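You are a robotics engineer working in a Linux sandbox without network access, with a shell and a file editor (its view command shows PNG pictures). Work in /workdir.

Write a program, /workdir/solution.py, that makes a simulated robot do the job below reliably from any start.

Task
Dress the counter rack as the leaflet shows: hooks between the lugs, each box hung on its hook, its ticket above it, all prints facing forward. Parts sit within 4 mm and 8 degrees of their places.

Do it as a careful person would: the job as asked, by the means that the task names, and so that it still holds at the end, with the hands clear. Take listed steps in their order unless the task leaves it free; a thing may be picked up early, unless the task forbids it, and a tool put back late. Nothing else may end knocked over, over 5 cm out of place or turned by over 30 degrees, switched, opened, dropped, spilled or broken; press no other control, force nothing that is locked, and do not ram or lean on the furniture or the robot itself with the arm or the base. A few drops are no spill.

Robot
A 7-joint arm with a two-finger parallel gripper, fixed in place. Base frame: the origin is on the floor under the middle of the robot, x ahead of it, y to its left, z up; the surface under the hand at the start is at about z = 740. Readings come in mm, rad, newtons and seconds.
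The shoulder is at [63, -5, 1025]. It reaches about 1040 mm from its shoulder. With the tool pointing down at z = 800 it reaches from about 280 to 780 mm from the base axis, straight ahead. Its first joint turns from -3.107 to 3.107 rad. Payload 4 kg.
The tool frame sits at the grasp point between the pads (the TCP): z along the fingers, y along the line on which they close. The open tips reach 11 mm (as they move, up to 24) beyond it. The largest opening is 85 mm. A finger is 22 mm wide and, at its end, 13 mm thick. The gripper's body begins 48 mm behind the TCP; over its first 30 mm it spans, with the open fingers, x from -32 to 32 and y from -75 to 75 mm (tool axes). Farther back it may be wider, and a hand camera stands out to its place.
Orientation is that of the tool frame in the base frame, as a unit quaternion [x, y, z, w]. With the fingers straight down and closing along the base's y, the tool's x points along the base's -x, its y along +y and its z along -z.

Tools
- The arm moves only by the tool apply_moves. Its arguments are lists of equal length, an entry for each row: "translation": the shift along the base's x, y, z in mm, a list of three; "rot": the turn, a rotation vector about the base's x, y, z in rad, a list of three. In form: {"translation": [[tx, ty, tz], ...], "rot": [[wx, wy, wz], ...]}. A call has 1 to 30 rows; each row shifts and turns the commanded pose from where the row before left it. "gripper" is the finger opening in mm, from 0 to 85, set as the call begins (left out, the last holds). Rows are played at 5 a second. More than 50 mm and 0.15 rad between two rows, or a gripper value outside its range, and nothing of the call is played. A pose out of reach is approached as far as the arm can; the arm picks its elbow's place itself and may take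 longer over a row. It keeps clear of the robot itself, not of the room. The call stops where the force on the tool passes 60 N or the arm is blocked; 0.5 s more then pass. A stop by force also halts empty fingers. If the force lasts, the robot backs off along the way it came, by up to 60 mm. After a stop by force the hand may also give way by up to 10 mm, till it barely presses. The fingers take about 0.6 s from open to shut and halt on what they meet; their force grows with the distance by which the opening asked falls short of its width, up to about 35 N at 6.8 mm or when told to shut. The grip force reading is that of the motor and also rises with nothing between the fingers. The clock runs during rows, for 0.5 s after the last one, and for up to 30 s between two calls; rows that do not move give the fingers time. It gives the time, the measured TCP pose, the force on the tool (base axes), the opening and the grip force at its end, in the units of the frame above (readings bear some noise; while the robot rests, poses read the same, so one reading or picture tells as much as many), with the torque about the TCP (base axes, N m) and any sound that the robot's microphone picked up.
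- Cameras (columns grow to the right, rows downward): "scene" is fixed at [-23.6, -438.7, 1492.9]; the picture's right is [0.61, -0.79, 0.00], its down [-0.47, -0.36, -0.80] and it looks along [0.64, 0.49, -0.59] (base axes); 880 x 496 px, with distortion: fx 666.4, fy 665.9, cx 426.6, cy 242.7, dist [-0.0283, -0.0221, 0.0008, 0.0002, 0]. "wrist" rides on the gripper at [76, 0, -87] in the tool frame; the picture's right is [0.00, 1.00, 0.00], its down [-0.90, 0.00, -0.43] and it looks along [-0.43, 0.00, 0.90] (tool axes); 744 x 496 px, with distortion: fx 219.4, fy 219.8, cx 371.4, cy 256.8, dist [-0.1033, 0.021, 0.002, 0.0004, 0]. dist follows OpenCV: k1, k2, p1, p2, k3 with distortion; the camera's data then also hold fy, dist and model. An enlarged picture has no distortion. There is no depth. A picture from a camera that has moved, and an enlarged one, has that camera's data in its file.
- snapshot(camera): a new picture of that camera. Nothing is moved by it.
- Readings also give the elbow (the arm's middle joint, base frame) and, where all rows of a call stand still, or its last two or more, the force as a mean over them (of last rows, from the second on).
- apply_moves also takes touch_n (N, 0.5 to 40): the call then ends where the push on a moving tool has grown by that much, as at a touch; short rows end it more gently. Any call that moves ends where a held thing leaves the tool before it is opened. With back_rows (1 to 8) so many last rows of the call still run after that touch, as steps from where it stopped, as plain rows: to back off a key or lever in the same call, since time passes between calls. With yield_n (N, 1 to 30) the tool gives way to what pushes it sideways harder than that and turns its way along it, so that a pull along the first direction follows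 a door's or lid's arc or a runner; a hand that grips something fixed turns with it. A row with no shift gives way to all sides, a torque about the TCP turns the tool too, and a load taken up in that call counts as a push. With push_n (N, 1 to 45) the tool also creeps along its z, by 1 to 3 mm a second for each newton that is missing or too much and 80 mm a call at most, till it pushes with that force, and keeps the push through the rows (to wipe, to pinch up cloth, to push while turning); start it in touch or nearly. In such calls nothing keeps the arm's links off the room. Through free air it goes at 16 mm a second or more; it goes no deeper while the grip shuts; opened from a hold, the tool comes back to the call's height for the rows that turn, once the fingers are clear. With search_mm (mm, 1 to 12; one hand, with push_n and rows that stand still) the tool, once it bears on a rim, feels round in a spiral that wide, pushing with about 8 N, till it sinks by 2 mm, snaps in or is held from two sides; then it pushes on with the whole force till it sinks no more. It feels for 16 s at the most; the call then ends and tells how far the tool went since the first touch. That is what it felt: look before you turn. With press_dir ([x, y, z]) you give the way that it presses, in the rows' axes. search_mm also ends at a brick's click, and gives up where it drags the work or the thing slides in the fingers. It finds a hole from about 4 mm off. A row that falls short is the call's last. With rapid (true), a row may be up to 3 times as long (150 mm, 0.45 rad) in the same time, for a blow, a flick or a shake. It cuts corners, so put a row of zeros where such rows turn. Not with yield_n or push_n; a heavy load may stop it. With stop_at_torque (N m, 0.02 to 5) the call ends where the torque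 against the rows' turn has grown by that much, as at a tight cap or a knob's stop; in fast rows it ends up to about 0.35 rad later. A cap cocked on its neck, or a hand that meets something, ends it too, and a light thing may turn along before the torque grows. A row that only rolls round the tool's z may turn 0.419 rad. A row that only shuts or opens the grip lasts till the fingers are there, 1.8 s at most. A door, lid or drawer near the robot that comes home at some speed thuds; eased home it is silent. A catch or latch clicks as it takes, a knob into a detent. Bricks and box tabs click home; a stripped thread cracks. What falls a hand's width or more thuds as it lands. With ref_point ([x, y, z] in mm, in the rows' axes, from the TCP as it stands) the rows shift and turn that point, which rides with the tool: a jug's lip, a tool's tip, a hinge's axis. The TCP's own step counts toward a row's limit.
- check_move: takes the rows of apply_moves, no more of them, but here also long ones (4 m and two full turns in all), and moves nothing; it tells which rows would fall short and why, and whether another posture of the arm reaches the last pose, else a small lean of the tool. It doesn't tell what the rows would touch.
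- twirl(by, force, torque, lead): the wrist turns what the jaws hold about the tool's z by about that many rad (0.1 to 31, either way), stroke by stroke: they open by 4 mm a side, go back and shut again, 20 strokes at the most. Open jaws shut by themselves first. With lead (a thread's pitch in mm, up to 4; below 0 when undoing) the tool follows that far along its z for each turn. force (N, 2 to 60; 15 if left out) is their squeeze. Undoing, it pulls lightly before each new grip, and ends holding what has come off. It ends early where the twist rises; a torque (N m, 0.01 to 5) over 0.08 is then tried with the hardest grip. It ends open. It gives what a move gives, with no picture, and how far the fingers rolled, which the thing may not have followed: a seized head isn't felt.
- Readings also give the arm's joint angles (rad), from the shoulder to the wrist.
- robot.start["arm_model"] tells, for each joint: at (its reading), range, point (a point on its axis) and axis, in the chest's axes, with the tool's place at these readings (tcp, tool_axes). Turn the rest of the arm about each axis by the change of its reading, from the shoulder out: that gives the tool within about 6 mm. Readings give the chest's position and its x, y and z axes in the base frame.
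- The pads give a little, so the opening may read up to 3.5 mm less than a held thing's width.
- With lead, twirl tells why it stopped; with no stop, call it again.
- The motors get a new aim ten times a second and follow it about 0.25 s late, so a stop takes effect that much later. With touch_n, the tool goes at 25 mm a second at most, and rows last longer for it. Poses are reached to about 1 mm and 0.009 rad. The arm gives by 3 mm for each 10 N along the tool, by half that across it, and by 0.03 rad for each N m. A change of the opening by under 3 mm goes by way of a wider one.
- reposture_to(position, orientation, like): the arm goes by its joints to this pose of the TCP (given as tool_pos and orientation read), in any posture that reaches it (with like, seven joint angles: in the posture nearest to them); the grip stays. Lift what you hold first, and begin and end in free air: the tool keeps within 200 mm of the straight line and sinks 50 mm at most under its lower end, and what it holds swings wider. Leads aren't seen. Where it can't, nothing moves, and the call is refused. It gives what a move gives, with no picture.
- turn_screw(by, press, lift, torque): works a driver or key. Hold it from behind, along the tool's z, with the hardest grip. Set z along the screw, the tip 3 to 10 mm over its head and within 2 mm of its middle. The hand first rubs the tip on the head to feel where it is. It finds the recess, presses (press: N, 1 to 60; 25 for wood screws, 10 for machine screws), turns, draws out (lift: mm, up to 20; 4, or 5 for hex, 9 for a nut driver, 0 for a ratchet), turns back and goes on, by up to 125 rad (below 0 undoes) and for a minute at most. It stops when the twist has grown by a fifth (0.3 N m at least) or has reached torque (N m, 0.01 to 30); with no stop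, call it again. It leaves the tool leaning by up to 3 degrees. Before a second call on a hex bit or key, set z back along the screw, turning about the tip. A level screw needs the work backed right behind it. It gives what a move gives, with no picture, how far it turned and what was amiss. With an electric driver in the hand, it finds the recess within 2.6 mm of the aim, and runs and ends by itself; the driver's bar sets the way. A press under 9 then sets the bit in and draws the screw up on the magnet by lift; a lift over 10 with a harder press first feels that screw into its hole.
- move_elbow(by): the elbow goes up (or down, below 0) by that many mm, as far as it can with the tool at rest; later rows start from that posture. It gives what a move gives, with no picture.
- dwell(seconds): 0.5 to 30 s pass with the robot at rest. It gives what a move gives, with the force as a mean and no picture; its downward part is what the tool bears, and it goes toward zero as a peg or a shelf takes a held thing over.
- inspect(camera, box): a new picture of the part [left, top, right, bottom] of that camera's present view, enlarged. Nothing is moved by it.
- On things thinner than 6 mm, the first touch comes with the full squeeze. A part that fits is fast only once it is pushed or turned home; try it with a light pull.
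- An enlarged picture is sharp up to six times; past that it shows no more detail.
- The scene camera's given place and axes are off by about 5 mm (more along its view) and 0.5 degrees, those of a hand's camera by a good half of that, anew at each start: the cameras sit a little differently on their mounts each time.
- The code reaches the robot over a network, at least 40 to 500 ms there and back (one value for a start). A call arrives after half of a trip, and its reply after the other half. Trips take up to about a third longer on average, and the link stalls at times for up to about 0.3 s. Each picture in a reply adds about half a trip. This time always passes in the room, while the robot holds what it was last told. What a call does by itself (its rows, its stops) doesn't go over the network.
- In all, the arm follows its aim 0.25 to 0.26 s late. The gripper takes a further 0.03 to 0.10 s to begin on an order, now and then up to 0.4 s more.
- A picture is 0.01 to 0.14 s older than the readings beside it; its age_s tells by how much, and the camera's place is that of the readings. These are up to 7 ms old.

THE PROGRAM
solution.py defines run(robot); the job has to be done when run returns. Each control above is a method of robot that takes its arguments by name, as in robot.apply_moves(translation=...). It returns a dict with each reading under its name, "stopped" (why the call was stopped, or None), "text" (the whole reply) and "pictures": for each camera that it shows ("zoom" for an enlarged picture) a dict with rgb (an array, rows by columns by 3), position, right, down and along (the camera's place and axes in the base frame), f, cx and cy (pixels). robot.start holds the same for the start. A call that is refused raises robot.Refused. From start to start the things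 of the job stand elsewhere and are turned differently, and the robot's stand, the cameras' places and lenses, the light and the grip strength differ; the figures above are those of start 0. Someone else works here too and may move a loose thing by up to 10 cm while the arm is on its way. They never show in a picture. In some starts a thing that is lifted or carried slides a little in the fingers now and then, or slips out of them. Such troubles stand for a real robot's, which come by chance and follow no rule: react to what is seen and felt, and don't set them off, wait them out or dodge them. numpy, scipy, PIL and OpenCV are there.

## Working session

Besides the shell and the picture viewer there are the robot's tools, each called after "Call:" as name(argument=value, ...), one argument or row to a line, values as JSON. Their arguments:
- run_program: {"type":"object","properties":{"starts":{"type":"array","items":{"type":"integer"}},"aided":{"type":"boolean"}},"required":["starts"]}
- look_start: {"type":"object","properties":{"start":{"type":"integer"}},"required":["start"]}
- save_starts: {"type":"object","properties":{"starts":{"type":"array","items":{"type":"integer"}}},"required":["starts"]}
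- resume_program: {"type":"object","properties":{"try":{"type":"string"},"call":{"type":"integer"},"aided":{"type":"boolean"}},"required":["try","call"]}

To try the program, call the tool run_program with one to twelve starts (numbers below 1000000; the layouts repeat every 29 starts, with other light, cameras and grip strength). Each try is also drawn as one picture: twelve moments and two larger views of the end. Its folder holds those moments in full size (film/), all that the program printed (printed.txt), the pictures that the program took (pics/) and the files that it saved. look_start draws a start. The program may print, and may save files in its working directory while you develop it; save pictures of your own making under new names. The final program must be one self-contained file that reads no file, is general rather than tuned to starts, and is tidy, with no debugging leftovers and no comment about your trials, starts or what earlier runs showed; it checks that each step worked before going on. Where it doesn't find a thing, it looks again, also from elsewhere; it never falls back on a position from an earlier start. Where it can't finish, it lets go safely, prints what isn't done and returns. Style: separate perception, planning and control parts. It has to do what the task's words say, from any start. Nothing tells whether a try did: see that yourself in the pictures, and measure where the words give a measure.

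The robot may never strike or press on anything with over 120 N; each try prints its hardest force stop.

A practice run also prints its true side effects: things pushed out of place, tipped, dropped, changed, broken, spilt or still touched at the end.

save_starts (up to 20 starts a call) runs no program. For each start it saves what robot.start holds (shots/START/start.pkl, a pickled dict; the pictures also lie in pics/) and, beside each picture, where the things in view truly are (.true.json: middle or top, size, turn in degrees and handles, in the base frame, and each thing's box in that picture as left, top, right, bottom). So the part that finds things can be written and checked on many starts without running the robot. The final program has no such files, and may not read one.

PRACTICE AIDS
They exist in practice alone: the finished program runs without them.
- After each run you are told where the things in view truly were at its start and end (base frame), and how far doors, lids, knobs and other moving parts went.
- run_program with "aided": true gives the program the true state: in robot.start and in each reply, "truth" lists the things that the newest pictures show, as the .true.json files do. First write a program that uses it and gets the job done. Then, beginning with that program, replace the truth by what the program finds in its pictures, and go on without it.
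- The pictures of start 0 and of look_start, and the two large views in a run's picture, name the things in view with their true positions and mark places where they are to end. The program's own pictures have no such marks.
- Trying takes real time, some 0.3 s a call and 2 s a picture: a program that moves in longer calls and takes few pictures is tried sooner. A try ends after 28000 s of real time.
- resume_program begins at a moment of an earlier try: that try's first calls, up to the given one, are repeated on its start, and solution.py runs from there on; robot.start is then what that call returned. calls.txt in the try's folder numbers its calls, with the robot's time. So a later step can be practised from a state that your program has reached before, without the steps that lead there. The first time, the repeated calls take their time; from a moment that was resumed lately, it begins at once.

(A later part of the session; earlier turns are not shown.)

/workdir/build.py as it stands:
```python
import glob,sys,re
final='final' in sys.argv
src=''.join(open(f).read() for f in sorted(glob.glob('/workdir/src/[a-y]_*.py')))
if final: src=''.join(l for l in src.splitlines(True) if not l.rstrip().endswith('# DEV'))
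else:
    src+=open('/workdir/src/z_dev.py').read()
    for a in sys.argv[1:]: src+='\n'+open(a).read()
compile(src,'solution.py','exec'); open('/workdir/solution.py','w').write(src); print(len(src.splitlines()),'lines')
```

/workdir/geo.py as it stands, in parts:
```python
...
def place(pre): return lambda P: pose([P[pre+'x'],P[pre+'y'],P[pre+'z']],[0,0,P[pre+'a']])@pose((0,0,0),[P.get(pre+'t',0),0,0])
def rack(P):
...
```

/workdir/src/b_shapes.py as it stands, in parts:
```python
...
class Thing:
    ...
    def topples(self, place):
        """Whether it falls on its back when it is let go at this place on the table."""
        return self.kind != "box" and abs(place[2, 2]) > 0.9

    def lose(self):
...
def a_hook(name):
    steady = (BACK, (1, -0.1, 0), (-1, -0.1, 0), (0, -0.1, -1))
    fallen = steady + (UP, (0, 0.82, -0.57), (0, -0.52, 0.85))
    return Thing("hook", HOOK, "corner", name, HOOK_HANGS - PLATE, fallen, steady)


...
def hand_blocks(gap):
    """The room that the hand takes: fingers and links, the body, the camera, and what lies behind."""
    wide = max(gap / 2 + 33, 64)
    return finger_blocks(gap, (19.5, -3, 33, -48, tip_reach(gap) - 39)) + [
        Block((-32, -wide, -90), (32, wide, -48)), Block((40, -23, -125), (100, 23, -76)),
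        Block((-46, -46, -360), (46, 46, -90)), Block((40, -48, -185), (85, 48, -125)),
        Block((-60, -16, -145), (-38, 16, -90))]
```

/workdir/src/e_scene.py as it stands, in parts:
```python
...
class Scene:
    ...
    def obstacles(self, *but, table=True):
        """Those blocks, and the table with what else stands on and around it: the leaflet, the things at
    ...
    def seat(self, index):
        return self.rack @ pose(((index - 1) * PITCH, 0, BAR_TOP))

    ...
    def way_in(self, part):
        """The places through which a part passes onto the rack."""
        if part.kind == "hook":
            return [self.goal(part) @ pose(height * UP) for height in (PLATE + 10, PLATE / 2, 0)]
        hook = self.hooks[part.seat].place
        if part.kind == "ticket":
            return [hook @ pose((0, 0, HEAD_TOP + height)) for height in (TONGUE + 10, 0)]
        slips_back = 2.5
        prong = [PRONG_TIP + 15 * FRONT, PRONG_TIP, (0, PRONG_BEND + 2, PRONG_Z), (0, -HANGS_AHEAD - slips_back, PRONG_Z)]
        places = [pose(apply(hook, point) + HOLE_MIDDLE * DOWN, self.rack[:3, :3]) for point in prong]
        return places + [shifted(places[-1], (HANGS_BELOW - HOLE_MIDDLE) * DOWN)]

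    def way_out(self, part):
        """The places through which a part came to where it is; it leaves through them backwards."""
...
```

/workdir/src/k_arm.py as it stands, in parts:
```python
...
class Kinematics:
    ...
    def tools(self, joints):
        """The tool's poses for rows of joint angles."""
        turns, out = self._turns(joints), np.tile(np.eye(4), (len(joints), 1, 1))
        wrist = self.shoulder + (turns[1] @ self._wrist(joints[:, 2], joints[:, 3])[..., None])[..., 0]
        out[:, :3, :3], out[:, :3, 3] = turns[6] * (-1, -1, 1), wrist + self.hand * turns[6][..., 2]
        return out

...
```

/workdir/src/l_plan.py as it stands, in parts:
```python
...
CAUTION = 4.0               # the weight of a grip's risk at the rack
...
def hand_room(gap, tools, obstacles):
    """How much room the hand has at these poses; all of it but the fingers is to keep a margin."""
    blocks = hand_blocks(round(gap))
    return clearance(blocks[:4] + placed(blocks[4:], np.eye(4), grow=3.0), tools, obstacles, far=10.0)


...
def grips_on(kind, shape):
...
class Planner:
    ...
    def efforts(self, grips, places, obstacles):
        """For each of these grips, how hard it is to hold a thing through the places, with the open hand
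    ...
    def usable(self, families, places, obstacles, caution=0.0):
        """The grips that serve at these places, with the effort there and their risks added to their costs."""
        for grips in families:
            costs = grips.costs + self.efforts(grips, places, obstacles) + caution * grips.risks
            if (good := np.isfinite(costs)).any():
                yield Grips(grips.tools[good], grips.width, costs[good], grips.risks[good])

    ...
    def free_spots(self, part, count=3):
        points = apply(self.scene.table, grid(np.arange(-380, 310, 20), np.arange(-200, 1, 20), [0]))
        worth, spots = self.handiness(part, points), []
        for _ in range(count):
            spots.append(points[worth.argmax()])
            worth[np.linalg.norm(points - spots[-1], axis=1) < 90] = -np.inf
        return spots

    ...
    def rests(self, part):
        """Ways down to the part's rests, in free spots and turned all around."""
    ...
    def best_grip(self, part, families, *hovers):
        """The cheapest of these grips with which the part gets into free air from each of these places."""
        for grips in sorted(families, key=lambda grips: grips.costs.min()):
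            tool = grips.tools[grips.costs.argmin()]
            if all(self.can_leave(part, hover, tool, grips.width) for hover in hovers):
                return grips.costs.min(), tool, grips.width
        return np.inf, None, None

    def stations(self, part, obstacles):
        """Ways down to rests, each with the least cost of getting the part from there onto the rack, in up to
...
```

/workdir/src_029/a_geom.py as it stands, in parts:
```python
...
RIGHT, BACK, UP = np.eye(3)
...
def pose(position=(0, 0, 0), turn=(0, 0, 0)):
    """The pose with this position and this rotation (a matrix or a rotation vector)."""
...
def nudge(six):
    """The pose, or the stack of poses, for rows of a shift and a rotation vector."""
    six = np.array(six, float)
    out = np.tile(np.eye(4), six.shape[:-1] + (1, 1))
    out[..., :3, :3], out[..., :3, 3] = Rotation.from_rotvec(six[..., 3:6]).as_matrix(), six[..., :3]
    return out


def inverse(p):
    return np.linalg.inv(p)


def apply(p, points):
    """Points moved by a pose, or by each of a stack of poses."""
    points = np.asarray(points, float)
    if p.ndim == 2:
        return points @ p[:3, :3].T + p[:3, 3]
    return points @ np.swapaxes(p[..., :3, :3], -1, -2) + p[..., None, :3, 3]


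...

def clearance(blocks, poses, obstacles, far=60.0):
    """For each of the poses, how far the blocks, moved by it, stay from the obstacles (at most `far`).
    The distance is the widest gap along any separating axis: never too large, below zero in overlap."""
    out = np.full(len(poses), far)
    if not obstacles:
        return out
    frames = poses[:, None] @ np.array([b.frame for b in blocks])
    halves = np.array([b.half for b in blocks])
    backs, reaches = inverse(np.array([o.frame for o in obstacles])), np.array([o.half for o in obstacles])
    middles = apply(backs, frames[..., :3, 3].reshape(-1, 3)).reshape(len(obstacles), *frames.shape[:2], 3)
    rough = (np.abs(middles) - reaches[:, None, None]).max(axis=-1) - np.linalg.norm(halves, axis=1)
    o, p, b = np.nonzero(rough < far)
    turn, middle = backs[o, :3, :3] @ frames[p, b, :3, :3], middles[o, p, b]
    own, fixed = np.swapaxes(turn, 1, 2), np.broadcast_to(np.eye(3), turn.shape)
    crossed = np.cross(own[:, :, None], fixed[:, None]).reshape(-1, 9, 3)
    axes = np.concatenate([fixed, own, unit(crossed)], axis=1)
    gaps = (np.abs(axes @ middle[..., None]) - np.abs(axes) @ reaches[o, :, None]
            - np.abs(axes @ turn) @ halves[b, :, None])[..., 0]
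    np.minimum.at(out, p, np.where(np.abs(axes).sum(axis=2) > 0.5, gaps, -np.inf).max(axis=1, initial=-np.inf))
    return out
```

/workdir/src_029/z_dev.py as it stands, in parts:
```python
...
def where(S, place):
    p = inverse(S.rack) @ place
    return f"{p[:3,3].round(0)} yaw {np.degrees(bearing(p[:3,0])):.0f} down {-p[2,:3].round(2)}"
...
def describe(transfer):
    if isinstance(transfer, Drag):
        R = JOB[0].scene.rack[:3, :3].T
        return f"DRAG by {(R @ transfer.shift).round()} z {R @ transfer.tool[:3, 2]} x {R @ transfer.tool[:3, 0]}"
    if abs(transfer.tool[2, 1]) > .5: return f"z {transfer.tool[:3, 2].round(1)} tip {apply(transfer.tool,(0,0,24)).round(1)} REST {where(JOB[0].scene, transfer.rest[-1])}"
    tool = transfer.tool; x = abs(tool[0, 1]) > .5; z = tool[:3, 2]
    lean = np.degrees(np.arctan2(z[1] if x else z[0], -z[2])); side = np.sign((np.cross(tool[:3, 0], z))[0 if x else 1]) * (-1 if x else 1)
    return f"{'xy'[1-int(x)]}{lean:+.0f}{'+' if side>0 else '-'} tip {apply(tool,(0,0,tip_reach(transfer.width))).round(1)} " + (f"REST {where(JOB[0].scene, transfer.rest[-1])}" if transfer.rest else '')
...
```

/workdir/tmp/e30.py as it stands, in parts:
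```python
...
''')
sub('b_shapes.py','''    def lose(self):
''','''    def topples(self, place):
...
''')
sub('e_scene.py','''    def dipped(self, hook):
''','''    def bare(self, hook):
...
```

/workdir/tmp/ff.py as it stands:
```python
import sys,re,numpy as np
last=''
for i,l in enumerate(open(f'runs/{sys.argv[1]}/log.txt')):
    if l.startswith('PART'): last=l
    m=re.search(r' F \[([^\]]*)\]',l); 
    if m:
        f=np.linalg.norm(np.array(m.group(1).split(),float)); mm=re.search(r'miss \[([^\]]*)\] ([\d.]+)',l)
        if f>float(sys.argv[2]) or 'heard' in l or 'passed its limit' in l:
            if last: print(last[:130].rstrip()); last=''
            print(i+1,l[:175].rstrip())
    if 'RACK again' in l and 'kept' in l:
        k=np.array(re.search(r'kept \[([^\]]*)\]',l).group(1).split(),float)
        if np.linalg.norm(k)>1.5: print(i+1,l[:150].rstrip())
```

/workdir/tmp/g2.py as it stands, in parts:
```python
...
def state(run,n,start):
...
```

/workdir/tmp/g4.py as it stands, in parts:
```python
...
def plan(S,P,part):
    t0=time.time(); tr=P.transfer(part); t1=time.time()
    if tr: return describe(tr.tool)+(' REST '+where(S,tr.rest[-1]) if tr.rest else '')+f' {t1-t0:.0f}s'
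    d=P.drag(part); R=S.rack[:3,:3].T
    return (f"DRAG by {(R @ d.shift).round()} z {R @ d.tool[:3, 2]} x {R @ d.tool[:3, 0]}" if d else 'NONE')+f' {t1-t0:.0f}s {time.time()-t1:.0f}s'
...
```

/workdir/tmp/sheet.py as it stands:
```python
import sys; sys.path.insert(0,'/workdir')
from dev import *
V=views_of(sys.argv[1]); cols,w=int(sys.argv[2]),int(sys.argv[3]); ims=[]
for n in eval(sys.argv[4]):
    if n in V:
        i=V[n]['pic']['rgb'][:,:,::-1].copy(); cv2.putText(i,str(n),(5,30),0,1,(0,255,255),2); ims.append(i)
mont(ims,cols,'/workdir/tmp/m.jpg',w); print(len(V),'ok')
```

```bash
cd /workdir; cat > tmp/h4.py <<'E'
from tmp.g4 import *
S,L,V,P=state('029_start3',60,3); part=S.hooks[1]
print('shoulder',apply(inverse(S.rack),P.kinematics.shoulder))
for part in (S.hooks[1],S.boxes[1],S.boxes[2]):
    t0=time.time(); picks,spare=P.picks(part); print(part.name,spare,[(describe(g.tools[0]),round(g.costs.min(),1)) for g in picks],time.time()-t0)
    print([apply(inverse(S.rack),s).round() for s in P.free_spots(part)])
part=S.hooks[1]; t0=time.time()
st=P.stations(part,S.obstacles(part)); print(len(st),time.time()-t0,[round(a,1) for a,b in st][::8])
picks,spare=P.picks(part); t0=time.time()
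for a,w in st:
    u=list(P.usable(picks,w,S.obstacles(part)))
    if u: print(round(a,1),where(S,w[-1]),[describe(g.tools[0]) for g in u],P.best_grip(part,u,S.way_out(part)[0],w[0])[0])
print(time.time()-t0)
E
python3 -m tmp.h4 | cut -c1-600 | head -40; python3 tmp/sheet.py 029_start3 2 600 "[55,56]"
```

```text
shoulder [ -12.38 -549.12  284.8 ]
middle hook False [('x-158+', np.float64(3.7)), ('x-158-', np.float64(3.5)), ('x-146+', np.float64(3.5)), ('x-146-', np.float64(3.2)), ('x-135+', np.float64(3.6)), ('x-135-', np.float64(3.2)), ('x-124+', np.float64(3.9))] 5.814655780792236
[array([ 100., -200.,    0.]), array([-380., -200.,    0.]), array([-160., -200.,    0.])]
green box False [('x-34+', np.float64(1.0)), ('x-34-', np.float64(0.9)), ('x-23+', np.float64(0.8)), ('x-23-', np.float64(0.8)), ('x-11+', np.float64(0.6)), ('x-11-', np.float64(0.6)), ('x+0+', np.float64(0.2)), ('x+0-', np.float64(0.4)), ('x+11+', np.float64(0.8)), ('x+11-', np.float64(1.0)), ('y-79-', np.float64(1.6)), ('y-68-', np.float64(1.4)), ('y-56+', np.float64(1.3)), ('y-56-', np.float64(1.1)), ('y-45+', np.float64(1.2)), ('y-45-', np.float64(1.0)), ('y-34+', np.float64(1.1)), ('y-34-', np.float64(0.9)), ('y-23+', np.float64(1.1)), ('y-23-', np.float64(0.8)), ('y-11+', np.float64(0.9)
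[array([ 100., -200.,    0.]), array([-380., -200.,    0.]), array([ 220., -100.,    0.])]
blue box False [('x-56-', np.float64(1.0)), ('x-45+', np.float64(1.0)), ('x-45-', np.float64(0.8)), ('x-34+', np.float64(1.0)), ('x-34-', np.float64(0.8)), ('x-23+', np.float64(1.0)), ('x-23-', np.float64(0.7)), ('y-11+', np.float64(1.1)), ('y-11-', np.float64(0.7)), ('y+0+', np.float64(0.6)), ('y+0-', np.float64(0.4)), ('y+11+', np.float64(0.8)), ('y+11-', np.float64(0.8)), ('y+23+', np.float64(1.0))] 2.3844354152679443
[array([ 100., -200.,    0.]), array([-380., -200.,    0.]), array([ 220., -100.,    0.])]
90 147.90771913528442 [np.float64(0.6), np.float64(1.2), np.float64(2.5), np.float64(2.6), np.float64(2.7), np.float64(3.1), np.float64(6.4), np.float64(6.4), np.float64(7.5), np.float64(7.5), np.float64(7.5), np.float64(inf)]
1.528641939163208
229 ok
```

View /workdir/tmp/m.jpg

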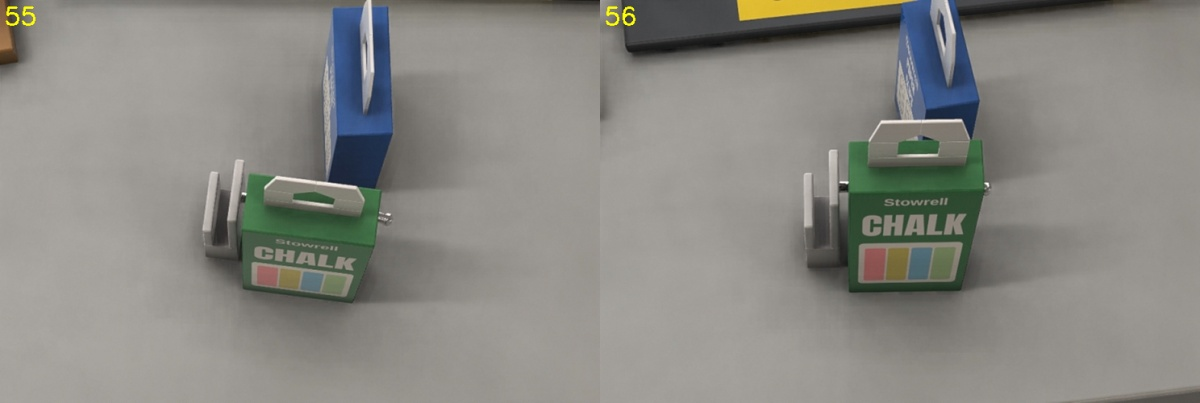

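```bash
cd /workdir; cat > tmp/h5.py <<'E'
from tmp.g4 import *
import cProfile,pstats
S,L,V,P=state('029_start3',60,3); part=S.hooks[1]
F=grips_on(part.kind,part.shape); print(len(F),sum(len(f.tools) for f in F),len(S.obstacles(part)))
ways=list(P.rests(part))[::9]; ob=S.obstacles(part)
pr=cProfile.Profile(); pr.enable()
E=[[P.efforts(g,w,ob) for g in F] for w in ways]
pr.disable(); pstats.Stats(pr).sort_stats('cumtime').print_stats(14)
print([sum(np.isfinite(e).any() for e in r) for r in E])
E
python3 -m tmp.h5 | cut -c1-150 | grep -v "^$"
```

```text
102 5054 47
         291391 function calls (291383 primitive calls) in 16.199 seconds
   Ordered by: cumulative time
   List reduced from 145 to 14 due to restriction <14>
   ncalls  tottime  percall  cumtime  percall filename:lineno(function)
     1020    0.130    0.000   16.199    0.016 /workdir/src/l_plan.py:106(efforts)
      504    0.237    0.000   14.031    0.028 /workdir/src/l_plan.py:36(hand_room)
      504    5.344    0.011   13.457    0.027 /workdir/src/a_geom.py:132(clearance)
      182    0.020    0.000    4.713    0.026 /workdir/src/l_plan.py:42(approach_room)
    11406    3.773    0.000    3.773    0.000 {method 'reduce' of 'numpy.ufunc' objects}
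     2532    0.022    0.000    2.899    0.001 {method 'max' of 'numpy.ndarray' objects}
      504    2.163    0.004    2.171    0.004 /workdir/src/a_geom.py:43(apply)
      762    0.059    0.000    1.743    0.002 /workdir/src/k_arm.py:88(posture)
      762    0.127    0.000    0.797    0.001 /workdir/src/k_arm.py:78(strain)
      762    0.275    0.000    0.737    0.001 /workdir/src/k_arm.py:52(joints)
      504    0.218    0.000    0.726    0.001 /workdir/src/a_geom.py:84(unit)
[np.int64(8), np.int64(16), np.int64(12), np.int64(33), np.int64(1), np.int64(5), np.int64(2), np.int64(10), np.int64(31), np.int64(26)]
```

```bash
cd /workdir; python3 - <<'E'
from tmp.ed import *
cut('a_geom.py','    middles = apply(backs, frames','    own, fixed =','''    centre = frames[..., :3, 3].mean(axis=0)
    spread = np.linalg.norm(frames[..., :3, 3] - centre, axis=-1).max(axis=0) + np.linalg.norm(halves, axis=1)
    o, b = np.nonzero((np.abs(apply(backs, centre)) - reaches[:, None]).max(axis=-1) - spread < far)
    local = backs[o, :3] @ frames[:, b]
    p, near = np.nonzero(np.all(
        np.abs(local[..., 3]) - np.einsum("pnij,nj->pni", np.abs(local[..., :3]), halves[b]) < reaches[o] + far, axis=-1))
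    turn, middle, o, b = local[p, near, :, :3], local[p, near, :, 3], o[near], b[near]
''')
sub('e_scene.py','''        hook = self.hooks[part.seat].place
        if part.kind''','''        hook = self.hooks[part.seat].place if self.hooks[part.seat].done else self.seat(part.seat)
        if part.kind''')
sub('b_shapes.py','''    steady = (BACK, (1, -0.1, 0), (-1, -0.1, 0), (0, -0.1, -1))
    fallen = steady + (UP, (0, 0.82, -0.57), (0, -0.52, 0.85))''','''    steady = (BACK, (1, -0.1, 0), (-1, -0.1, 0), (0, -0.1, -1), UP)
    fallen = steady + ((0, 0.82, -0.57), (0, -0.52, 0.85))''')
E
sed -n '/^def clearance/,$p' src/a_geom.py
cat > tmp/h6.py <<'E'
from tmp.g4 import *
import re
src=open('src_029/a_geom.py').read(); g=dict(globals()); exec(src[src.index('def clearance'):],g); old=g['clearance']
S,L,V,P=state('029_start3',60,3); part=S.hooks[1]; ob=S.obstacles(part); rng=np.random.default_rng(0)
ta=tb=0;m=0
for i in range(200):
    T=S.rack@pose(rng.uniform((-300,-250,0),(300,50,200)),rng.normal(size=3)*.5)@pose(turn=np.pi*RIGHT)@nudge(rng.normal(size=(100,6))*[8,8,8,.02,.02,.02])
    t0=time.time(); a=old(hand_blocks(30),T,ob,10.); t1=time.time(); b=clearance(hand_blocks(30),T,ob,10.); ta+=t1-t0; tb+=time.time()-t1; m=max(m,abs(a-b).max())
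print(ta,tb,m)
E
python3 -m tmp.h6; python3 -m tmp.h5 | cut -c1-150 | grep -v "^$" | head -12
```

```text
def clearance(blocks, poses, obstacles, far=60.0):
    """For each of the poses, how far the blocks, moved by it, stay from the obstacles (at most `far`).
    The distance is the widest gap along any separating axis: never too large, below zero in overlap."""
    out = np.full(len(poses), far)
    if not obstacles:
        return out
    frames = poses[:, None] @ np.array([b.frame for b in blocks])
    halves = np.array([b.half for b in blocks])
    backs, reaches = inverse(np.array([o.frame for o in obstacles])), np.array([o.half for o in obstacles])
    centre = frames[..., :3, 3].mean(axis=0)
    spread = np.linalg.norm(frames[..., :3, 3] - centre, axis=-1).max(axis=0) + np.linalg.norm(halves, axis=1)
    o, b = np.nonzero((np.abs(apply(backs, centre)) - reaches[:, None]).max(axis=-1) - spread < far)
    local = backs[o, :3] @ frames[:, b]
    p, near = np.nonzero(np.all(
        np.abs(local[..., 3]) - np.einsum("pnij,nj->pni", np.abs(local[..., :3]), halves[b]) < reaches[o] + far, axis=-1))
    turn, middle, o, b = local[p, near, :, :3], local[p, near, :, 3], o[near], b[near]
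    own, fixed = np.swapaxes(turn, 1, 2), np.broadcast_to(np.eye(3), turn.shape)
    crossed = np.cross(own[:, :, None], fixed[:, None]).reshape(-1, 9, 3)
    axes = np.concatenate([fixed, own, unit(crossed)], axis=1)
    gaps = (np.abs(axes @ middle[..., None]) - np.abs(axes) @ reaches[o, :, None]
            - np.abs(axes @ turn) @ halves[b, :, None])[..., 0]
    np.minimum.at(out, p, np.where(np.abs(axes).sum(axis=2) > 0.5, gaps, -np.inf).max(axis=1, initial=-np.inf))
    return out
5.242450475692749 2.206495523452759 0
102 5054 47
         358734 function calls (358726 primitive calls) in 9.725 seconds
   Ordered by: cumulative time
   List reduced from 154 to 14 due to restriction <14>
   ncalls  tottime  percall  cumtime  percall filename:lineno(function)
     1326    0.143    0.000    9.725    0.007 /workdir/src/l_plan.py:106(efforts)
      567    0.160    0.000    7.317    0.013 /workdir/src/l_plan.py:36(hand_room)
      567    3.844    0.007    6.812    0.012 /workdir/src/a_geom.py:132(clearance)
      914    0.067    0.000    1.976    0.002 /workdir/src/k_arm.py:88(posture)
      138    0.013    0.000    1.188    0.009 /workdir/src/l_plan.py:42(approach_room)
    15724    1.025    0.000    1.025    0.000 {method 'reduce' of 'numpy.ufunc' objects}
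```

```bash
cd /workdir; python3 - <<'E'
from tmp.ed import *
cut('a_geom.py','    p, near = np.nonzero(np.all(','    turn, middle, o, b =','''    extents = np.einsum("pnij,nj->pni", np.abs(local[..., :3]), halves[b])
    p, near = np.nonzero(np.all(np.abs(local[..., 3]) - extents < reaches[o] + far, axis=-1))
''')
sub('l_plan.py','tools, obstacles, far=10.0)','tools, obstacles, far=3.0)')
sub('b_shapes.py','''        return self.kind != "box" and abs(place[2, 2]) > 0.9
''','''        return {"hook": place[2, 2], "box": 0.0, "ticket": abs(place[2, 2])}[self.kind] > 0.9
''')
E
python3 -m tmp.h3; (time python3 tmp/p1.py "[0,3,8,11,20,23]") 2>&1 | tail -12
```

```text
([array([ -65., -136.,   98.]), array([ -65., -136.,  218.])], [array([ 0.03, -0.2 ,  0.  ,  2.06,  0.02,  0.83, -0.03])]) 0.5339038372039795
([array([ -56., -152.,  266.])], [array([ 0.03, -0.2 ,  0.  ,  2.06,  0.02,  0.83, -0.03])]) 0.3595602512359619
[('red box', '[ 255. -177.   88.] yaw -12 down [-0. -0. -1.]', False), ('green box', '[ -41. -217.   80.] yaw -6 down [ 0.  0. -1.]', False), ('blue box', '[ -20. -154.   62.] yaw -87 down [ 0.  0. -1.]', False), ('hook holder', '[-259.  -87.    0.] yaw 10 down [-0. -0. -1.]', False), ('ticket holder', '[279.   4.   0.] yaw 32 down [-0.    0.01 -1.  ]', False), ('red ticket', '[278.   5.  18.] yaw 32 down [ 0.    0.05 -1.  ]', False), ('green ticket', '[260.  35.  18.] yaw 32 down [ 0.01 -0.05 -1.  ]', False), ('blue ticket', '[298. -27.  18.] yaw 32 down [ 0.   -0.04 -1.  ]', False), ('left hook', '[-311.  -99.   56.] yaw 10 down [ 0.01 -0.03 -1.  ]', False), ('middle hook', '[ -75. -199.   15.] yaw -96 down [-0.  0.  1.]', False), ('right hook', '[ 89.   1. 185.] yaw 0 down [ 0.01 -0.05 -1.  ]', True)]
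x-146- REST [ 100. -200.   17.] yaw 135 down [ 0. -0.  1.] 68s
green box 0.3734414577484131
x+0+ [ 100. -200.   80.] yaw 90 down [-0. -0. -1.]
x-135- REST [-120. -200.   17.] yaw -45 down [ 0. -0.  1.] 48s
ticket 128 7796 2.8s
0 y+0+ y+0+ y+0- x+23+ x+0+R x+11+ x+23+ x+23+ x+23+ 55s
3 y+0+ y+0+ y+0+ x+11+ x+11+ x+23+ x+23+ x+23+ x+23+ 18s
Traceback (most recent call last):
  File "/workdir/tmp/p1.py", line 37, in <module>
    tr=P.transfer(p); row.append(describe(tr.tool)+('R' if tr.rest else ''))
                                          ^^^^^^^
AttributeError: 'NoneType' object has no attribute 'tool'

real	1m31.832s
user	1m31.225s
sys	0m0.631s
```

```bash
cd /workdir; sed -i "s/tr=P.transfer(p); row.append(describe(tr.tool)+('R' if tr.rest else ''))/tr=P.transfer(p); row.append('NONE' if tr is None else describe(tr.tool)+('R' if tr.rest else ''))/" tmp/p1.py; grep -n "^PART blue ticket" -A3 runs/029_start8/log.txt | cut -c1-100; grep -n "picture" runs/029_start8/log.txt | awk -F: '$1>255 && $1<300' | cut -c1-60; cat > tmp/h7.py <<'E'
from tmp.g4 import *
S,L,V,P=state('029_start8',int(sys.argv[1]),8)
print([(t.name, where(S,t.place),t.done) for t in S.things if t.place is not None])
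for part in S.tickets:
    picks,spare=P.picks(part); print(part.name,[(describe(g.tools[0]),round(float(g.costs.min()),1)) for g in picks])
    print('  direct',[(describe(g.tools[0]),round(float(g.costs.min()),1)) for g in P.usable(picks,S.way_in(part),S.obstacles(part),CAUTION)])
part=S.tickets[2]; print(plan(S,P,part))
E
(python3 tmp/p1.py "[8,11,20,23]" 2>&1 | tail -4) 
```

```text
290:PART blue ticket [214.   1.  19.] yaw -18 down [ 0.   -0.04 -1.  ] y+0+ tip [ 8.  0. 12.] REST [
291-      move t=515.6 at [ 89.6 -51.6 239.8] miss [-0.6  0.8 -0.7] 0.000 F [ 0.1 -0.2 -0.6] gap 68.
292-      swing t=518.9 at [155.4  -9.6 233.1] miss [ 0.5 -0.   0. ] 0.003 F [ 0.1 -0.2  1. ] gap 68
293-      swing t=522.3 at [220.6  -5.2 214.6] miss [-0.1  0.2 -0.1] 0.007 F [ 0.  -0.1 -0.7] gap 68
259:      picture 42 f=1298 real 838
264:      picture 43 f=607 real 848
271:      picture 44 f=694 real 859
275:      picture 45 f=197 real 870
278:      picture 46 f=232 real 878
286:      picture 47 f=1299 real 893
296:      picture 48 f=1068 real 960
8 y+0+ y+0+ y+11+ x+23+ x+23+ x+11+ NONE x+11+ x+79+R 91s
11 y+0+ y+0+ y+0+ x+23+ x+23+ x+11+ x+23+ x+34+ x+23+ 19s
20 y+0+ y+0+ y+0+ x+23+ x+11+ x+23+ x+23+ x+23+ x+23+ 18s
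23 y-11- y+0+ y+0+ x+23+ x+23+ x+11+ x+23+ x+23+ x+23+ 19s
```

```bash
cd /workdir; python3 -m tmp.h7 47 | cut -c1-900; grep "^PART\|^TROUBLE\|^NO GRIP\|^END\|LOST" runs/028_start37/log.txt | cut -c1-150 | sed -n 7,20p; ls runs | grep "start8$"
```

```text
[('red box', '[-89. -37. 139.] yaw 0 down [-0.    0.03 -1.  ]', True), ('green box', '[ -0. -37. 139.] yaw -0 down [ 0.01 -0.01 -1.  ]', True), ('hook holder', '[-271. -111.    0.] yaw 24 down [-0. -0. -1.]', False), ('ticket holder', '[225.  37.   0.] yaw -18 down [ 0. -0. -1.]', False), ('red ticket', '[226.  36.  19.] yaw -18 down [-0.    0.05 -1.  ]', False), ('green ticket', '[236.  69.  19.] yaw -18 down [ 0.   -0.04 -1.  ]', False), ('blue ticket', '[214.   1.  19.] yaw -18 down [ 0.   -0.04 -1.  ]', False), ('left hook', '[-89.   2. 183.] yaw 0 down [-0.    0.01 -1.  ]', True), ('middle hook', '[  0.   1. 184.] yaw 0 down [ 0.  0. -1.]', True), ('right hook', '[ 90.   1. 184.] yaw 0 down [-0.01  0.01 -1.  ]', True)]
red ticket []
  direct []
green ticket [('x+11+', 1.2), ('x+11-', 1.9)]
  direct [('x+11+', 1.2), ('x+11-', 2.3)]
blue ticket [('x+68+', 3.7), ('y-23+', 2.8), ('y-23-', 2.7), ('y-11+', 2.4), ('y+0+', 2.1)]
  direct [('x+68+', 7.8)]
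x+68+ REST [133. -68.  10.] yaw -135 down [-0.  1. -0.] 77s
PART blue ticket [214.   1.  19.] yaw -18 down [ 0.   -0.04 -1.  ] x+68+ tip [-0.  -3.2 21.3] 
      LOST t=706.3 at [208.6 -20.3 220.4] miss [0. 0. 0.] 0.000 F [ 0.4  0.1 -0.2] gap 0.0  stopped in row 6: the held thing left the tool; the comman
TROUBLE a part slipped from the fingers
PART blue ticket [232.  -5.  20.] yaw -18 down [-0.  1.  0.] x+101+ tip [-0.  -1.  19.8] 
TROUBLE no free route
PART blue ticket [ 228. -188.    1.] yaw -135 down [-0.  1. -0.] x+90+ tip [ 0.  1. 20.] 
      LOST t=1243.6 at [ 241.7 -202.5  180.9] miss [0. 0. 0.] 0.000 F [0.  0.8 3.3] gap 0.0  stopped in row 7: the held thing left the tool; the comma
TROUBLE a part slipped from the fingers
PART blue ticket [ 220. -183.    1.] yaw -135 down [ 0.  1. -0.] x+90+ tip [ 0.  1. 20.] 
      LOST t=1438.0 at [ 268.5 -142.7  214.3] miss [0. 0. 0.] 0.000 F [-0.2  0.4 -0.2] gap 0.3  the held thing left the tool; the commanded pose is no
TROUBLE a part slipped from the fingers
PART blue ticket [ 218. -164.    1.] yaw -119 down [ 0. -1.  0.] x-135+ tip [ 0.   7.1 12.9] REST [  14. -200.   34.] yaw -90 down [-0.    0.37  0.93]
TROUBLE no free route
PART red ticket [228.  38.  19.] yaw -16 down [-0.    0.1  -0.99] x+11+ tip [0.  2.1 9.2] 
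010_start8
022_start8
029_start8
```

```bash
cd /workdir; python3 build.py && python3 -c "import solution" && rm -rf src_030 && cp -r src src_030
```

```text
2164 lines
```

Call:
run_program(
  starts=[3,6,37,42],
  aided=true,
)

```text
start 3: the program ran to its end; ended at 1282 s after 565 calls; force stops 0; side effects: none; picture: runs/030_start3/film.png
truly, at the start (base frame, mm): display hook middle [148.0, 502.0, 787.0], turned -35.0 degrees; crayon box middle [511.0, 74.0, 797.0], turned -58.0 degrees; hook ticket middle [657.0, 187.0, 770.0], turned -13.0 degrees; display hook middle [193.0, 471.0, 787.0], turned -35.0 degrees; chalk box middle [274.0, 255.0, 793.0], turned -51.0 degrees; hook ticket middle [665.0, 220.0, 770.0], turned -13.0 degrees; display hook middle [237.0, 441.0, 787.0], turned -35.0 degrees; paper clip box middle [333.0, 284.0, 784.0], turned -132.0 degrees; hook ticket middle [648.0, 149.0, 770.0], turned -13.0 degrees; hook holder middle [204.0, 487.0, 768.0], turned -35.0 degrees; counter rack middle [441.0, 363.0, 835.0], turned -45.0 degrees
truly, at the end (base frame, mm): display hook middle [371.0, 420.0, 915.0], turned -45.0 degrees; crayon box middle [368.0, 417.0, 849.0], turned -45.0 degrees; hook ticket middle [392.0, 441.0, 954.0], turned -45.0 degrees; display hook middle [435.0, 356.0, 915.0], turned -45.0 degrees; chalk box middle [432.0, 353.0, 853.0], turned -46.0 degrees; hook ticket middle [455.0, 377.0, 954.0], turned -45.0 degrees; display hook middle [498.0, 292.0, 915.0], turned -45.0 degrees; paper clip box middle [494.0, 288.0, 862.0], turned -45.0 degrees; hook ticket middle [519.0, 313.0, 954.0], turned -45.0 degrees; counter rack middle [441.0, 363.0, 835.0], turned -45.0 degrees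; hook holder middle [205.0, 489.0, 768.0], turned -34.0 degrees
A view is left out: a move was cut short: None
Looking again: a part slipped from the fingers
The rack is dressed.

start 6: the program ran to its end; ended at 983 s after 449 calls; force stops 0; side effects: none; picture: runs/030_start6/film.png
truly, at the start (base frame, mm): display hook middle [261.0, 400.0, 787.0], turned -45.0 degrees; crayon box middle [566.0, 78.0, 797.0], turned -29.0 degrees; hook ticket middle [730.0, 85.0, 770.0], turned -35.0 degrees; display hook middle [299.0, 362.0, 787.0], turned -45.0 degrees; chalk box middle [374.0, 266.0, 793.0], turned 56.0 degrees; hook ticket middle [750.0, 112.0, 770.0], turned -35.0 degrees; display hook middle [337.0, 324.0, 787.0], turned -45.0 degrees; paper clip box middle [464.0, 222.0, 784.0], turned 176.0 degrees; hook ticket middle [708.0, 53.0, 770.0], turned -35.0 degrees; counter rack middle [582.0, 292.0, 835.0], turned -45.0 degrees; hook holder middle [312.0, 376.0, 768.0], turned -45.0 degrees
truly, at the end (base frame, mm): display hook middle [512.0, 349.0, 915.0], turned -45.0 degrees; crayon box middle [509.0, 346.0, 849.0], turned -45.0 degrees; hook ticket middle [533.0, 370.0, 954.0], turned -45.0 degrees; display hook middle [639.0, 222.0, 915.0], turned -45.0 degrees; chalk box middle [573.0, 284.0, 853.0], turned -45.0 degrees; hook ticket middle [596.0, 307.0, 954.0], turned -45.0 degrees; display hook middle [575.0, 286.0, 915.0], turned -45.0 degrees; paper clip box middle [636.0, 219.0, 862.0], turned -45.0 degrees; hook ticket middle [660.0, 243.0, 954.0], turned -45.0 degrees; counter rack middle [582.0, 292.0, 835.0], turned -45.0 degrees; hook holder middle [314.0, 377.0, 768.0], turned -46.0 degrees
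Looking again: a part slipped from the fingers
The rack is dressed.

start 37: the program ran to its end; ended at 1114 s after 490 calls; force stops 0; side effects: none; picture: runs/030_start37/film.png
truly, at the start (base frame, mm): display hook middle [586.0, -161.0, 787.0], turned -111.0 degrees; crayon box middle [223.0, -469.0, 797.0], turned -80.0 degrees; hook ticket middle [352.0, -679.0, 770.0], turned -153.0 degrees; display hook middle [567.0, -211.0, 787.0], turned -111.0 degrees; chalk box middle [391.0, -332.0, 793.0], turned 175.0 degrees; hook ticket middle [368.0, -709.0, 770.0], turned -153.0 degrees; display hook middle [548.0, -261.0, 787.0], turned -111.0 degrees; paper clip box middle [324.0, -413.0, 784.0], turned -147.0 degrees; hook ticket middle [335.0, -644.0, 770.0], turned -153.0 degrees; hook holder middle [585.0, -218.0, 768.0], turned -111.0 degrees; counter rack middle [469.0, -476.0, 835.0], turned -135.0 degrees; number two tile middle [677.0, -2.0, 776.0], turned -135.0 degrees
truly, at the end (base frame, mm): display hook middle [462.0, -470.0, 915.0], turned -135.0 degrees; crayon box middle [523.0, -403.0, 849.0], turned -135.0 degrees; hook ticket middle [547.0, -427.0, 954.0], turned -135.0 degrees; display hook middle [398.0, -534.0, 915.0], turned -135.0 degrees; chalk box middle [458.0, -467.0, 853.0], turned -135.0 degrees; hook ticket middle [482.0, -492.0, 954.0], turned -135.0 degrees; display hook middle [526.0, -406.0, 915.0], turned -135.0 degrees; paper clip box middle [394.0, -530.0, 862.0], turned -135.0 degrees; hook ticket middle [419.0, -554.0, 954.0], turned -135.0 degrees; counter rack middle [469.0, -476.0, 835.0], turned -135.0 degrees; hook holder middle [584.0, -217.0, 768.0], turned -110.0 degrees
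Looking again: a part slipped from the fingers
Looking again: the green ticket is not as it was seen before
Looking again: out of sight or out of reach: red ticket
The rack is dressed.

start 42: the program ran to its end; ended at 1014 s after 411 calls; force stops 0; side effects: none; picture: runs/030_start42/film.png
truly, at the start (base frame, mm): display hook middle [88.0, 584.0, 787.0], turned -38.0 degrees; crayon box middle [395.0, 251.0, 797.0], turned -16.0 degrees; hook ticket middle [589.0, 257.0, 770.0], turned -67.0 degrees; display hook middle [130.0, 550.0, 787.0], turned -38.0 degrees; chalk box middle [244.0, 353.0, 793.0], turned -23.0 degrees; hook ticket middle [619.0, 270.0, 770.0], turned -67.0 degrees; display hook middle [172.0, 517.0, 787.0], turned -38.0 degrees; paper clip box middle [315.0, 311.0, 784.0], turned -10.0 degrees; hook ticket middle [553.0, 242.0, 770.0], turned -67.0 degrees; ticket holder middle [587.0, 257.0, 749.0], turned -67.0 degrees; counter rack middle [406.0, 469.0, 835.0], turned -45.0 degrees; pen carton middle [608.0, -21.0, 748.0], turned 39.0 degrees
truly, at the end (base frame, mm): display hook middle [463.0, 399.0, 915.0], turned -45.0 degrees; crayon box middle [333.0, 523.0, 849.0], turned -45.0 degrees; hook ticket middle [357.0, 546.0, 954.0], turned -46.0 degrees; display hook middle [399.0, 462.0, 915.0], turned -45.0 degrees; chalk box middle [397.0, 459.0, 853.0], turned -45.0 degrees; hook ticket middle [420.0, 483.0, 954.0], turned -45.0 degrees; display hook middle [336.0, 526.0, 915.0], turned -45.0 degrees; paper clip box middle [460.0, 396.0, 862.0], turned -45.0 degrees; hook ticket middle [483.0, 419.0, 954.0], turned -45.0 degrees; counter rack middle [406.0, 469.0, 835.0], turned -45.0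 degrees; hook holder middle [139.0, 562.0, 768.0], turned -39.0 degrees
Looking again: a part slipped from the fingers
The rack is dressed.
```

```bash
cd /workdir; for s in 3 6 37 42; do echo "== $s"; grep "^PART\|^TROUBLE\|^NO GRIP\|^END\|LOST\|REFUSED" runs/030_start$s/log.txt | cut -c1-150; python3 tmp/ff.py 030_start$s 7 | grep -v "^PART\|LOST"; done
```

```text
== 3
  REFUSED [ 1.32  0.25 -0.34  1.55  0.29  1.2  -0.95] [ 1.85 -0.04 -0.35  1.87  0.37  1.44 -1.58]
PART right hook [-204.  -81.   56.] yaw 10 down [-0.   -0.01 -1.  ] y+0+ tip [  0.   0. -14.] 
PART middle hook [-258.  -90.   56.] yaw 10 down [-0.   -0.02 -1.  ] y+0+ tip [  0.   0. -14.] 
PART left hook [-311. -100.   56.] yaw 10 down [ 0.   -0.02 -1.  ] y+0+ tip [  0.   0. -14.] 
PART green box [ -41. -216.   80.] yaw -7 down [ 0.  0. -1.] x+11+ tip [  0.    2.  -31.8] 
PART blue box [ -20. -154.   62.] yaw -87 down [ 0. -0. -1.] x+23+ tip [  0.    3.8 -31.2] 
PART red box [ 255. -176.   88.] yaw -13 down [-0. -0. -1.] x+11+ tip [  0.    2.  -31.8] 
PART blue ticket [298. -26.  19.] yaw 32 down [-0.   -0.04 -1.  ] x+23+ tip [0.  4.2 9.8] 
PART red ticket [278.   5.  19.] yaw 32 down [ 0.    0.05 -1.  ] x+23+ tip [0.  4.2 9.8] 
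      LOST t=697.7 at [ 93.   32.  267.8] miss [0. 0. 0.] 0.000 F [-0.4 -0.2  0.1] gap 0.0  the held thing left the tool; the commanded pose is now th
TROUBLE a part slipped from the fingers
PART red ticket [115.  62.   1.] yaw 12 down [-0.  1. -0.] x+90+ tip [ 0.  1. 20.] REST [286. -31.  19.] yaw 167 down [ 0.  1. -0.]
PART red ticket [287. -33.  19.] yaw 166 down [-0.  1. -0.] x+34- tip [ 0.   6.1 10.9] 
  REFUSED [-0.21  0.25 -0.26  2.06  1.44 -0.38 -1.08] [ 0.2   0.26 -0.17  1.99  1.06 -0.1   0.18]
  REFUSED [ 0.28  0.26 -0.07  2.    1.11 -0.14  0.12] [ 0.6   0.27 -0.09  1.92  0.68  0.17  1.43]
PART green ticket [261.  35.  19.] yaw 32 down [ 0.01 -0.06 -1.  ] x+23+ tip [0.  4.2 9.8] 
END 1282.4 real 1880 [('red ticket', 3)]
== 6
PART middle hook [-195. -142.   56.] yaw -0 down [-0.01 -0.01 -1.  ] y+0+ tip [  0.   0. -14.] 
PART right hook [-250. -142.   56.] yaw -0 down [ 0.   -0.01 -1.  ] y+11+ tip [  2.7   0.  -13.7] 
PART left hook [-304. -142.   56.] yaw 0 down [ 0.01 -0.01 -1.  ] y+0+ tip [  0.   0. -14.] 
PART green box [-129. -188.   80.] yaw 101 down [-0. -0. -1.] x+23+ tip [  0.    3.8 -31.2] 
PART blue box [ -34. -156.   62.] yaw -139 down [-0. -0. -1.] x+11+ tip [  0.    2.  -31.8] 
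PART red box [ 140. -185.   88.] yaw 16 down [ 0.  0. -1.] x+23+ tip [  0.    3.8 -31.2] 
      LOST t=515.3 at [  18.  -131.1  221.7] miss [0. 0. 0.] 0.000 F [-1.2  2.8 -0.9] gap 0.2  the held thing left the tool; the commanded pose is now
TROUBLE a part slipped from the fingers
PART red box [ 100. -164.   88.] yaw 13 down [ 0.  0. -1.] x+23+ tip [  0.    3.8 -31.2] 
PART blue ticket [ 258. -102.   19.] yaw 9 down [ 0.   -0.04 -1.  ] x+23+ tip [0.  4.2 9.8] 
PART red ticket [252. -65.  19.] yaw 10 down [ 0.    0.05 -1.  ] x+23+ tip [0.  4.2 9.8] 
PART green ticket [246. -31.  19.] yaw 10 down [ 0.   -0.04 -1.  ] x+23+ tip [0.  4.2 9.8] 
END 982.9 real 1417 [('red box', 2)]
== 37
PART right hook [-270. -112.   56.] yaw 25 down [-0. -0. -1.] y+11+ tip [  2.7   0.  -13.7] 
PART middle hook [-320. -134.   56.] yaw 25 down [ 0.   -0.01 -1.  ] y+0+ tip [  0.   0. -14.] 
PART left hook [-221.  -89.   56.] yaw 25 down [-0.   -0.01 -1.  ] y+0+ tip [  0.   0. -14.] 
PART green box [ -48. -179.   80.] yaw -50 down [ 0. -0. -1.] x+23+ tip [  0.    3.8 -31.2] 
      LOST t=384.6 at [  1.2 -90.3 144.4] miss [0. 0. 0.] 0.000 F [-0.3  1.1 -0.8] gap 0.1  stopped in row 6: the held thing left the tool; the comman
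TROUBLE a part slipped from the fingers
PART green box [   1. -103.   80.] yaw -1 down [-0.  0. -1.] x+23+ tip [  0.    3.8 -31.2] 
PART red box [ 169. -202.   88.] yaw 54 down [-0.  0. -1.] x+23+ tip [  0.    3.8 -31.2] 
PART blue box [  58. -170.   62.] yaw -12 down [-0. -0. -1.] x+11+ tip [  0.    2.  -31.8] 
PART blue ticket [214.   1.  19.] yaw -18 down [ 0.   -0.04 -1.  ] y+0+ tip [ 8.  0. 12.] 
NO GRIP red ticket [225.  36.  19.] yaw -18 down [-0.    0.05 -1.  ]
PART green ticket [236.  70.  19.] yaw -18 down [ 0.01 -0.05 -1.  ] x+11+ tip [0.  2.1 9.2] 
TROUBLE the green ticket is not as it was seen before
PART green ticket [235.  69.  19.] yaw -17 down [ 0.01 -0.01 -1.  ] x+11+ tip [0.  2.1 9.2] 
NO GRIP red ticket [223.  32.  18.] yaw -18 down [-0.  0. -1.]
TROUBLE out of sight or out of reach: red ticket
PART red ticket [225.  34.  18.] yaw -18 down [-0.   -0.08 -1.  ] y+0+ tip [ 0.  0. 12.] 
END 1114.4 real 1600 [('green box', 2), ('red ticket', 6), ('green ticket', 2)]
== 42
PART left hook [-202. -122.   56.] yaw 7 down [-0.   -0.01 -1.  ] y+0+ tip [  0.   0. -14.] 
      LOST t=185.8 at [-202.3 -122.9  198.1] miss [0. 0. 0.] 0.000 F [-0.4  0.1 -0.1] gap 0.1  
TROUBLE a part slipped from the fingers
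PART left hook [-200. -124.   56.] yaw 6 down [-0.   -0.02 -1.  ] y+0+ tip [  0.   0. -14.] 
PART middle hook [-256. -129.   56.] yaw 6 down [ 0.   -0.01 -1.  ] y+0+ tip [  0.   0. -14.] 
PART right hook [-309. -135.   56.] yaw 6 down [ 0.   -0.02 -1.  ] y+0+ tip [  0.   0. -14.] 
PART green box [ -33. -219.   80.] yaw 21 down [ 0. -0. -1.] x+11+ tip [  0.    1.2 -27.9] 
PART blue box [  47. -198.   62.] yaw 34 down [ 0. -0. -1.] x+11+ tip [  0.    1.6 -29.8] 
PART red box [ 146. -185.   88.] yaw 28 down [ 0. -0. -1.] x+11+ tip [  0.    2.  -31.8] 
PART blue ticket [265. -78.  19.] yaw -22 down [ 0.   -0.05 -1.  ] x+11+ tip [0.  2.1 9.2] 
PART red ticket [279. -44.  19.] yaw -22 down [ 0.    0.05 -1.  ] x+23+ tip [0.  4.2 9.8] 
PART green ticket [292. -11.  19.] yaw -22 down [-0.   -0.05 -1.  ] x+23+ tip [0.  4.2 9.8] 
END 1013.6 real 1414 [('left hook', 2)]
```

```bash
cd /workdir; grep -n "NO GRIP" -B12 runs/030_start37/log.txt | grep "picture\|NO GRIP\|red ticket" | cut -c1-170; n=$(grep -n "^PART red ticket" runs/030_start37/log.txt | cut -d: -f1); sed -n "$n,+26p" runs/030_start37/log.txt | cut -c1-170;  n=$(grep -n "^PART green ticket" runs/030_start37/log.txt | head -1| cut -d: -f1); sed -n "$n,+16p" runs/030_start37/log.txt | cut -c1-170
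```

```text
392-      picture 65 f=1026 real 1146
396:NO GRIP red ticket [225.  36.  19.] yaw -18 down [-0.    0.05 -1.  ]
465-      picture 78 f=1297 real 1330
468:NO GRIP red ticket [223.  32.  18.] yaw -18 down [-0.  0. -1.]
PART red ticket [225.  34.  18.] yaw -18 down [-0.   -0.08 -1.  ] y+0+ tip [ 0.  0. 12.] 
      move t=927.4 at [ 170.1 -127.4  285.4] miss [1.  0.1 0.1] 0.000 F [ 0.5 -0.1 -0.3] gap 84.5  
      move t=928.6 at [ 170.9 -128.   330.9] miss [-1.  -0.1  0.5] 0.000 F [-0.1 -0.1  0.3] gap 84.5  
      swing t=932.5 at [155.7 -32.5 265.1] miss [-0.2 -0.4 -0.3] 0.004 F [-1.2 -0.2 -0.4] gap 84.5 [-0.88  0.62  0.41  1.22 -0.3   1.02 -0.44] off 0.03 
      swing t=936.3 at [208.5  -7.2 184.1] miss [ 0.  -0.3  0.1] 0.006 F [-0.5 -0.8  0.3] gap 84.5 [-1.15  0.99  0.05  0.66 -0.04  1.41 -1.47] off 0.05 
      grip t=938.1 at [208.4  -7.3 184. ] miss [0. 0. 0.] 0.000 F [-0.5  0.7 -0.3] gap 18.8 18.6 
      move t=939.5 at [221.6  25.8 123.2] miss [-0.1  0.2 -0.8] 0.007 F [-0.1 -0.7  0.7] gap 18.8  
      picture 85 f=1011 real 1412
    fit red ticket pics [85] score 0.82 sup 0.82 moved [-0.1  0.3 -0.1] [ 0.6  0.1 -0.1] TRUE err [-0.4 -0.6 -0.8] tilt 5/6
      move t=943.1 at [222.1  26.2 104.8] miss [-0.4  0.6  0.9] 0.004 F [0.1 0.5 0.7] gap 18.8  
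      move t=946.0 at [223.8  31.3  53.8] miss [-0.2 -0.  -0.3] 0.006 F [0.1 0.4 1.4] gap 18.8 {'touch_n': 4.0} 
      picture 86 f=642 real 1420
    fit red ticket pics [86] score 0.76 sup 0.81 moved [-0.2 -0.   0. ] [0.1 0.2 0.3] TRUE err [-0.5 -0.6 -0.8] tilt 6/6
      grip t=949.9 at [223.7  31.2  53.8] miss [0. 0. 0.] 0.000 F [ 0.3 -0.2  0.5] gap 3.1 0 
      grip t=951.3 at [223.7  31.2  53.8] miss [0. 0. 0.] 0.000 F [ 0.7 -0.5  0. ] gap 3.1 0 
      move t=952.5 at [223.8  31.1  77.7] miss [-0.1  0.  -0.1] 0.002 F [-0.2  0.6 -1.4] gap 3.1  
      picture 87 f=706 real 1429
    held red ticket pics [87] score 0.67 sup 0.87 moved [-0.9 -0.6  0.3] [ 0.2 -0.1  0.3] TRUE err [-0.6 -1.5 -0.2] tilt 6/6
      move t=958.0 at [185.9 -66.6 292.9] miss [-1.   1.3 -0.3] 0.002 F [0.4 0.5 0. ] gap 3.1  
      swing t=961.0 at [-86.5 -37.7 320.2] miss [-1. -1.  0.] 0.006 F [ 0.4  1.1 -0.6] gap 3.1 [-0.71  0.75  0.01  0.7  -0.    1.65 -1.62] off 0.01 
      picture 88 f=228 real 1442
  RACK again 0.74 0.96 [0.6 0.7 0. ] [ 0. -0.  0.] TRUE err fit [ 0.9 -0.1  0. ] kept [ 0.3 -0.8  0. ]
      move t=966.1 at [-91.6  -2.4 259.8] miss [ 0.6  1.1 -0.4] 0.007 F [ 0.9  0.3 -0.9] gap 3.1  
      picture 89 f=693 real 1451
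    held red ticket pics [89] score 0.72 sup 0.98 moved [ 0.4 -1.   0.5] [-0.6 -1.3  0.6] TRUE err [-0.1 -1.6 -0. ] tilt 2/2
    fit left hook pics [89] score 0.63 sup 0.91 moved [ 0.2  0.4 -0.1] [-0.4 -0.   0.1] TRUE err [-0.5 -0.8  0.8] tilt 2/3
      move t=969.3 at [-89.2  -4.  255.3] miss [-0.7  0.5 -0.1] 0.003 F [ 0.4 -0.1  0.4] gap 3.1  
PART green ticket [236.  70.  19.] yaw -18 down [ 0.01 -0.05 -1.  ] x+11+ tip [0.  2.1 9.2] 
      swing t=747.0 at [230.3  50.8 219.9] miss [ 0.4 -0.5 -0.2] 0.004 F [-0.2  0.1  0.3] gap 18.9 [-1.18  1.05  0.    0.44 -0.03  1.41  0.09] off 0.02 
      grip t=748.8 at [230.2  50.8 219.7] miss [0. 0. 0.] 0.000 F [0.3 0.1 0.3] gap 70.7 70.0 
      move t=750.6 at [230.2  49.9 117.2] miss [-0.2  0.2  2.1] 0.004 F [0.1 0.6 0.9] gap 70.7  
      picture 66 f=1298 real 1174
    fit green ticket pics [66] score 0.38 sup 0.63 moved [ 0.1  0.9 -0.4] [-1.   1.1 -0.6] TRUE err [ 0.1 -0.9 -0.7] tilt 2/0
TROUBLE the green ticket is not as it was seen before
      move t=755.2 at [229.6  49.1 219.9] miss [ 0.2  0.5 -1.8] 0.000 F [ 0.5 -0.4 -0.9] gap 70.7  
      swing t=757.4 at [148.3 -17.8 310.4] miss [ 0.3  0.1 -0.1] 0.006 F [-0.2 -0.3  0.1] gap 70.7 [-1.11  0.64  0.    0.99 -0.06  1.2   0.15] off 0.01 
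      swing t=759.5 at [  66.6 -134.5  351.1] miss [-0.2  0.6  0.2] 0.006 F [-0.4 -0.2 -0.3] gap 70.7 [-1.08  0.24 -0.04  1.5  -0.07  1.02  0.19] off 0.04 
      swing t=761.6 at [  -1.3 -277.9  331.2] miss [-0.4  0.2 -0.1] 0.004 F [-0.8  0.4 -0.4] gap 70.7 [-1.06 -0.15 -0.06  2.01 -0.13  0.84  0.28] off 0.07 
      grip t=763.2 at [  -1.1 -277.6  331.2] miss [0. 0. 0.] 0.000 F [-0.2  0.1  0.6] gap 85.3 85 
      swing t=765.9 at [-132.7 -242.   313.6] miss [ 0.4 -0.3  0.1] 0.004 F [-1.1 -0.1  0.2] gap 85.3 [-0.78  0.02 -0.27  1.89  0.14  0.87 -0.35] off 0.24 
      swing t=768.6 at [-301.3 -253.7  302.9] miss [-0.1  0.4  0.2] 0.006 F [-0.2  0.4  0.4] gap 85.3 [-0.07  0.17 -0.06  1.78  0.4   0.9  -0.98] off 0.06 
      picture 67 f=476 real 1191
      swing t=772.2 at [-151.  -253.   302.6] miss [ 0.1 -0.3 -0.1] 0.003 F [-0.1 -0.9 -0.3] gap 85.3 [-0.32 -0.03  0.09  2.    0.24  0.75 -0.51] off 0.10 
      picture 68 f=476 real 1195
```

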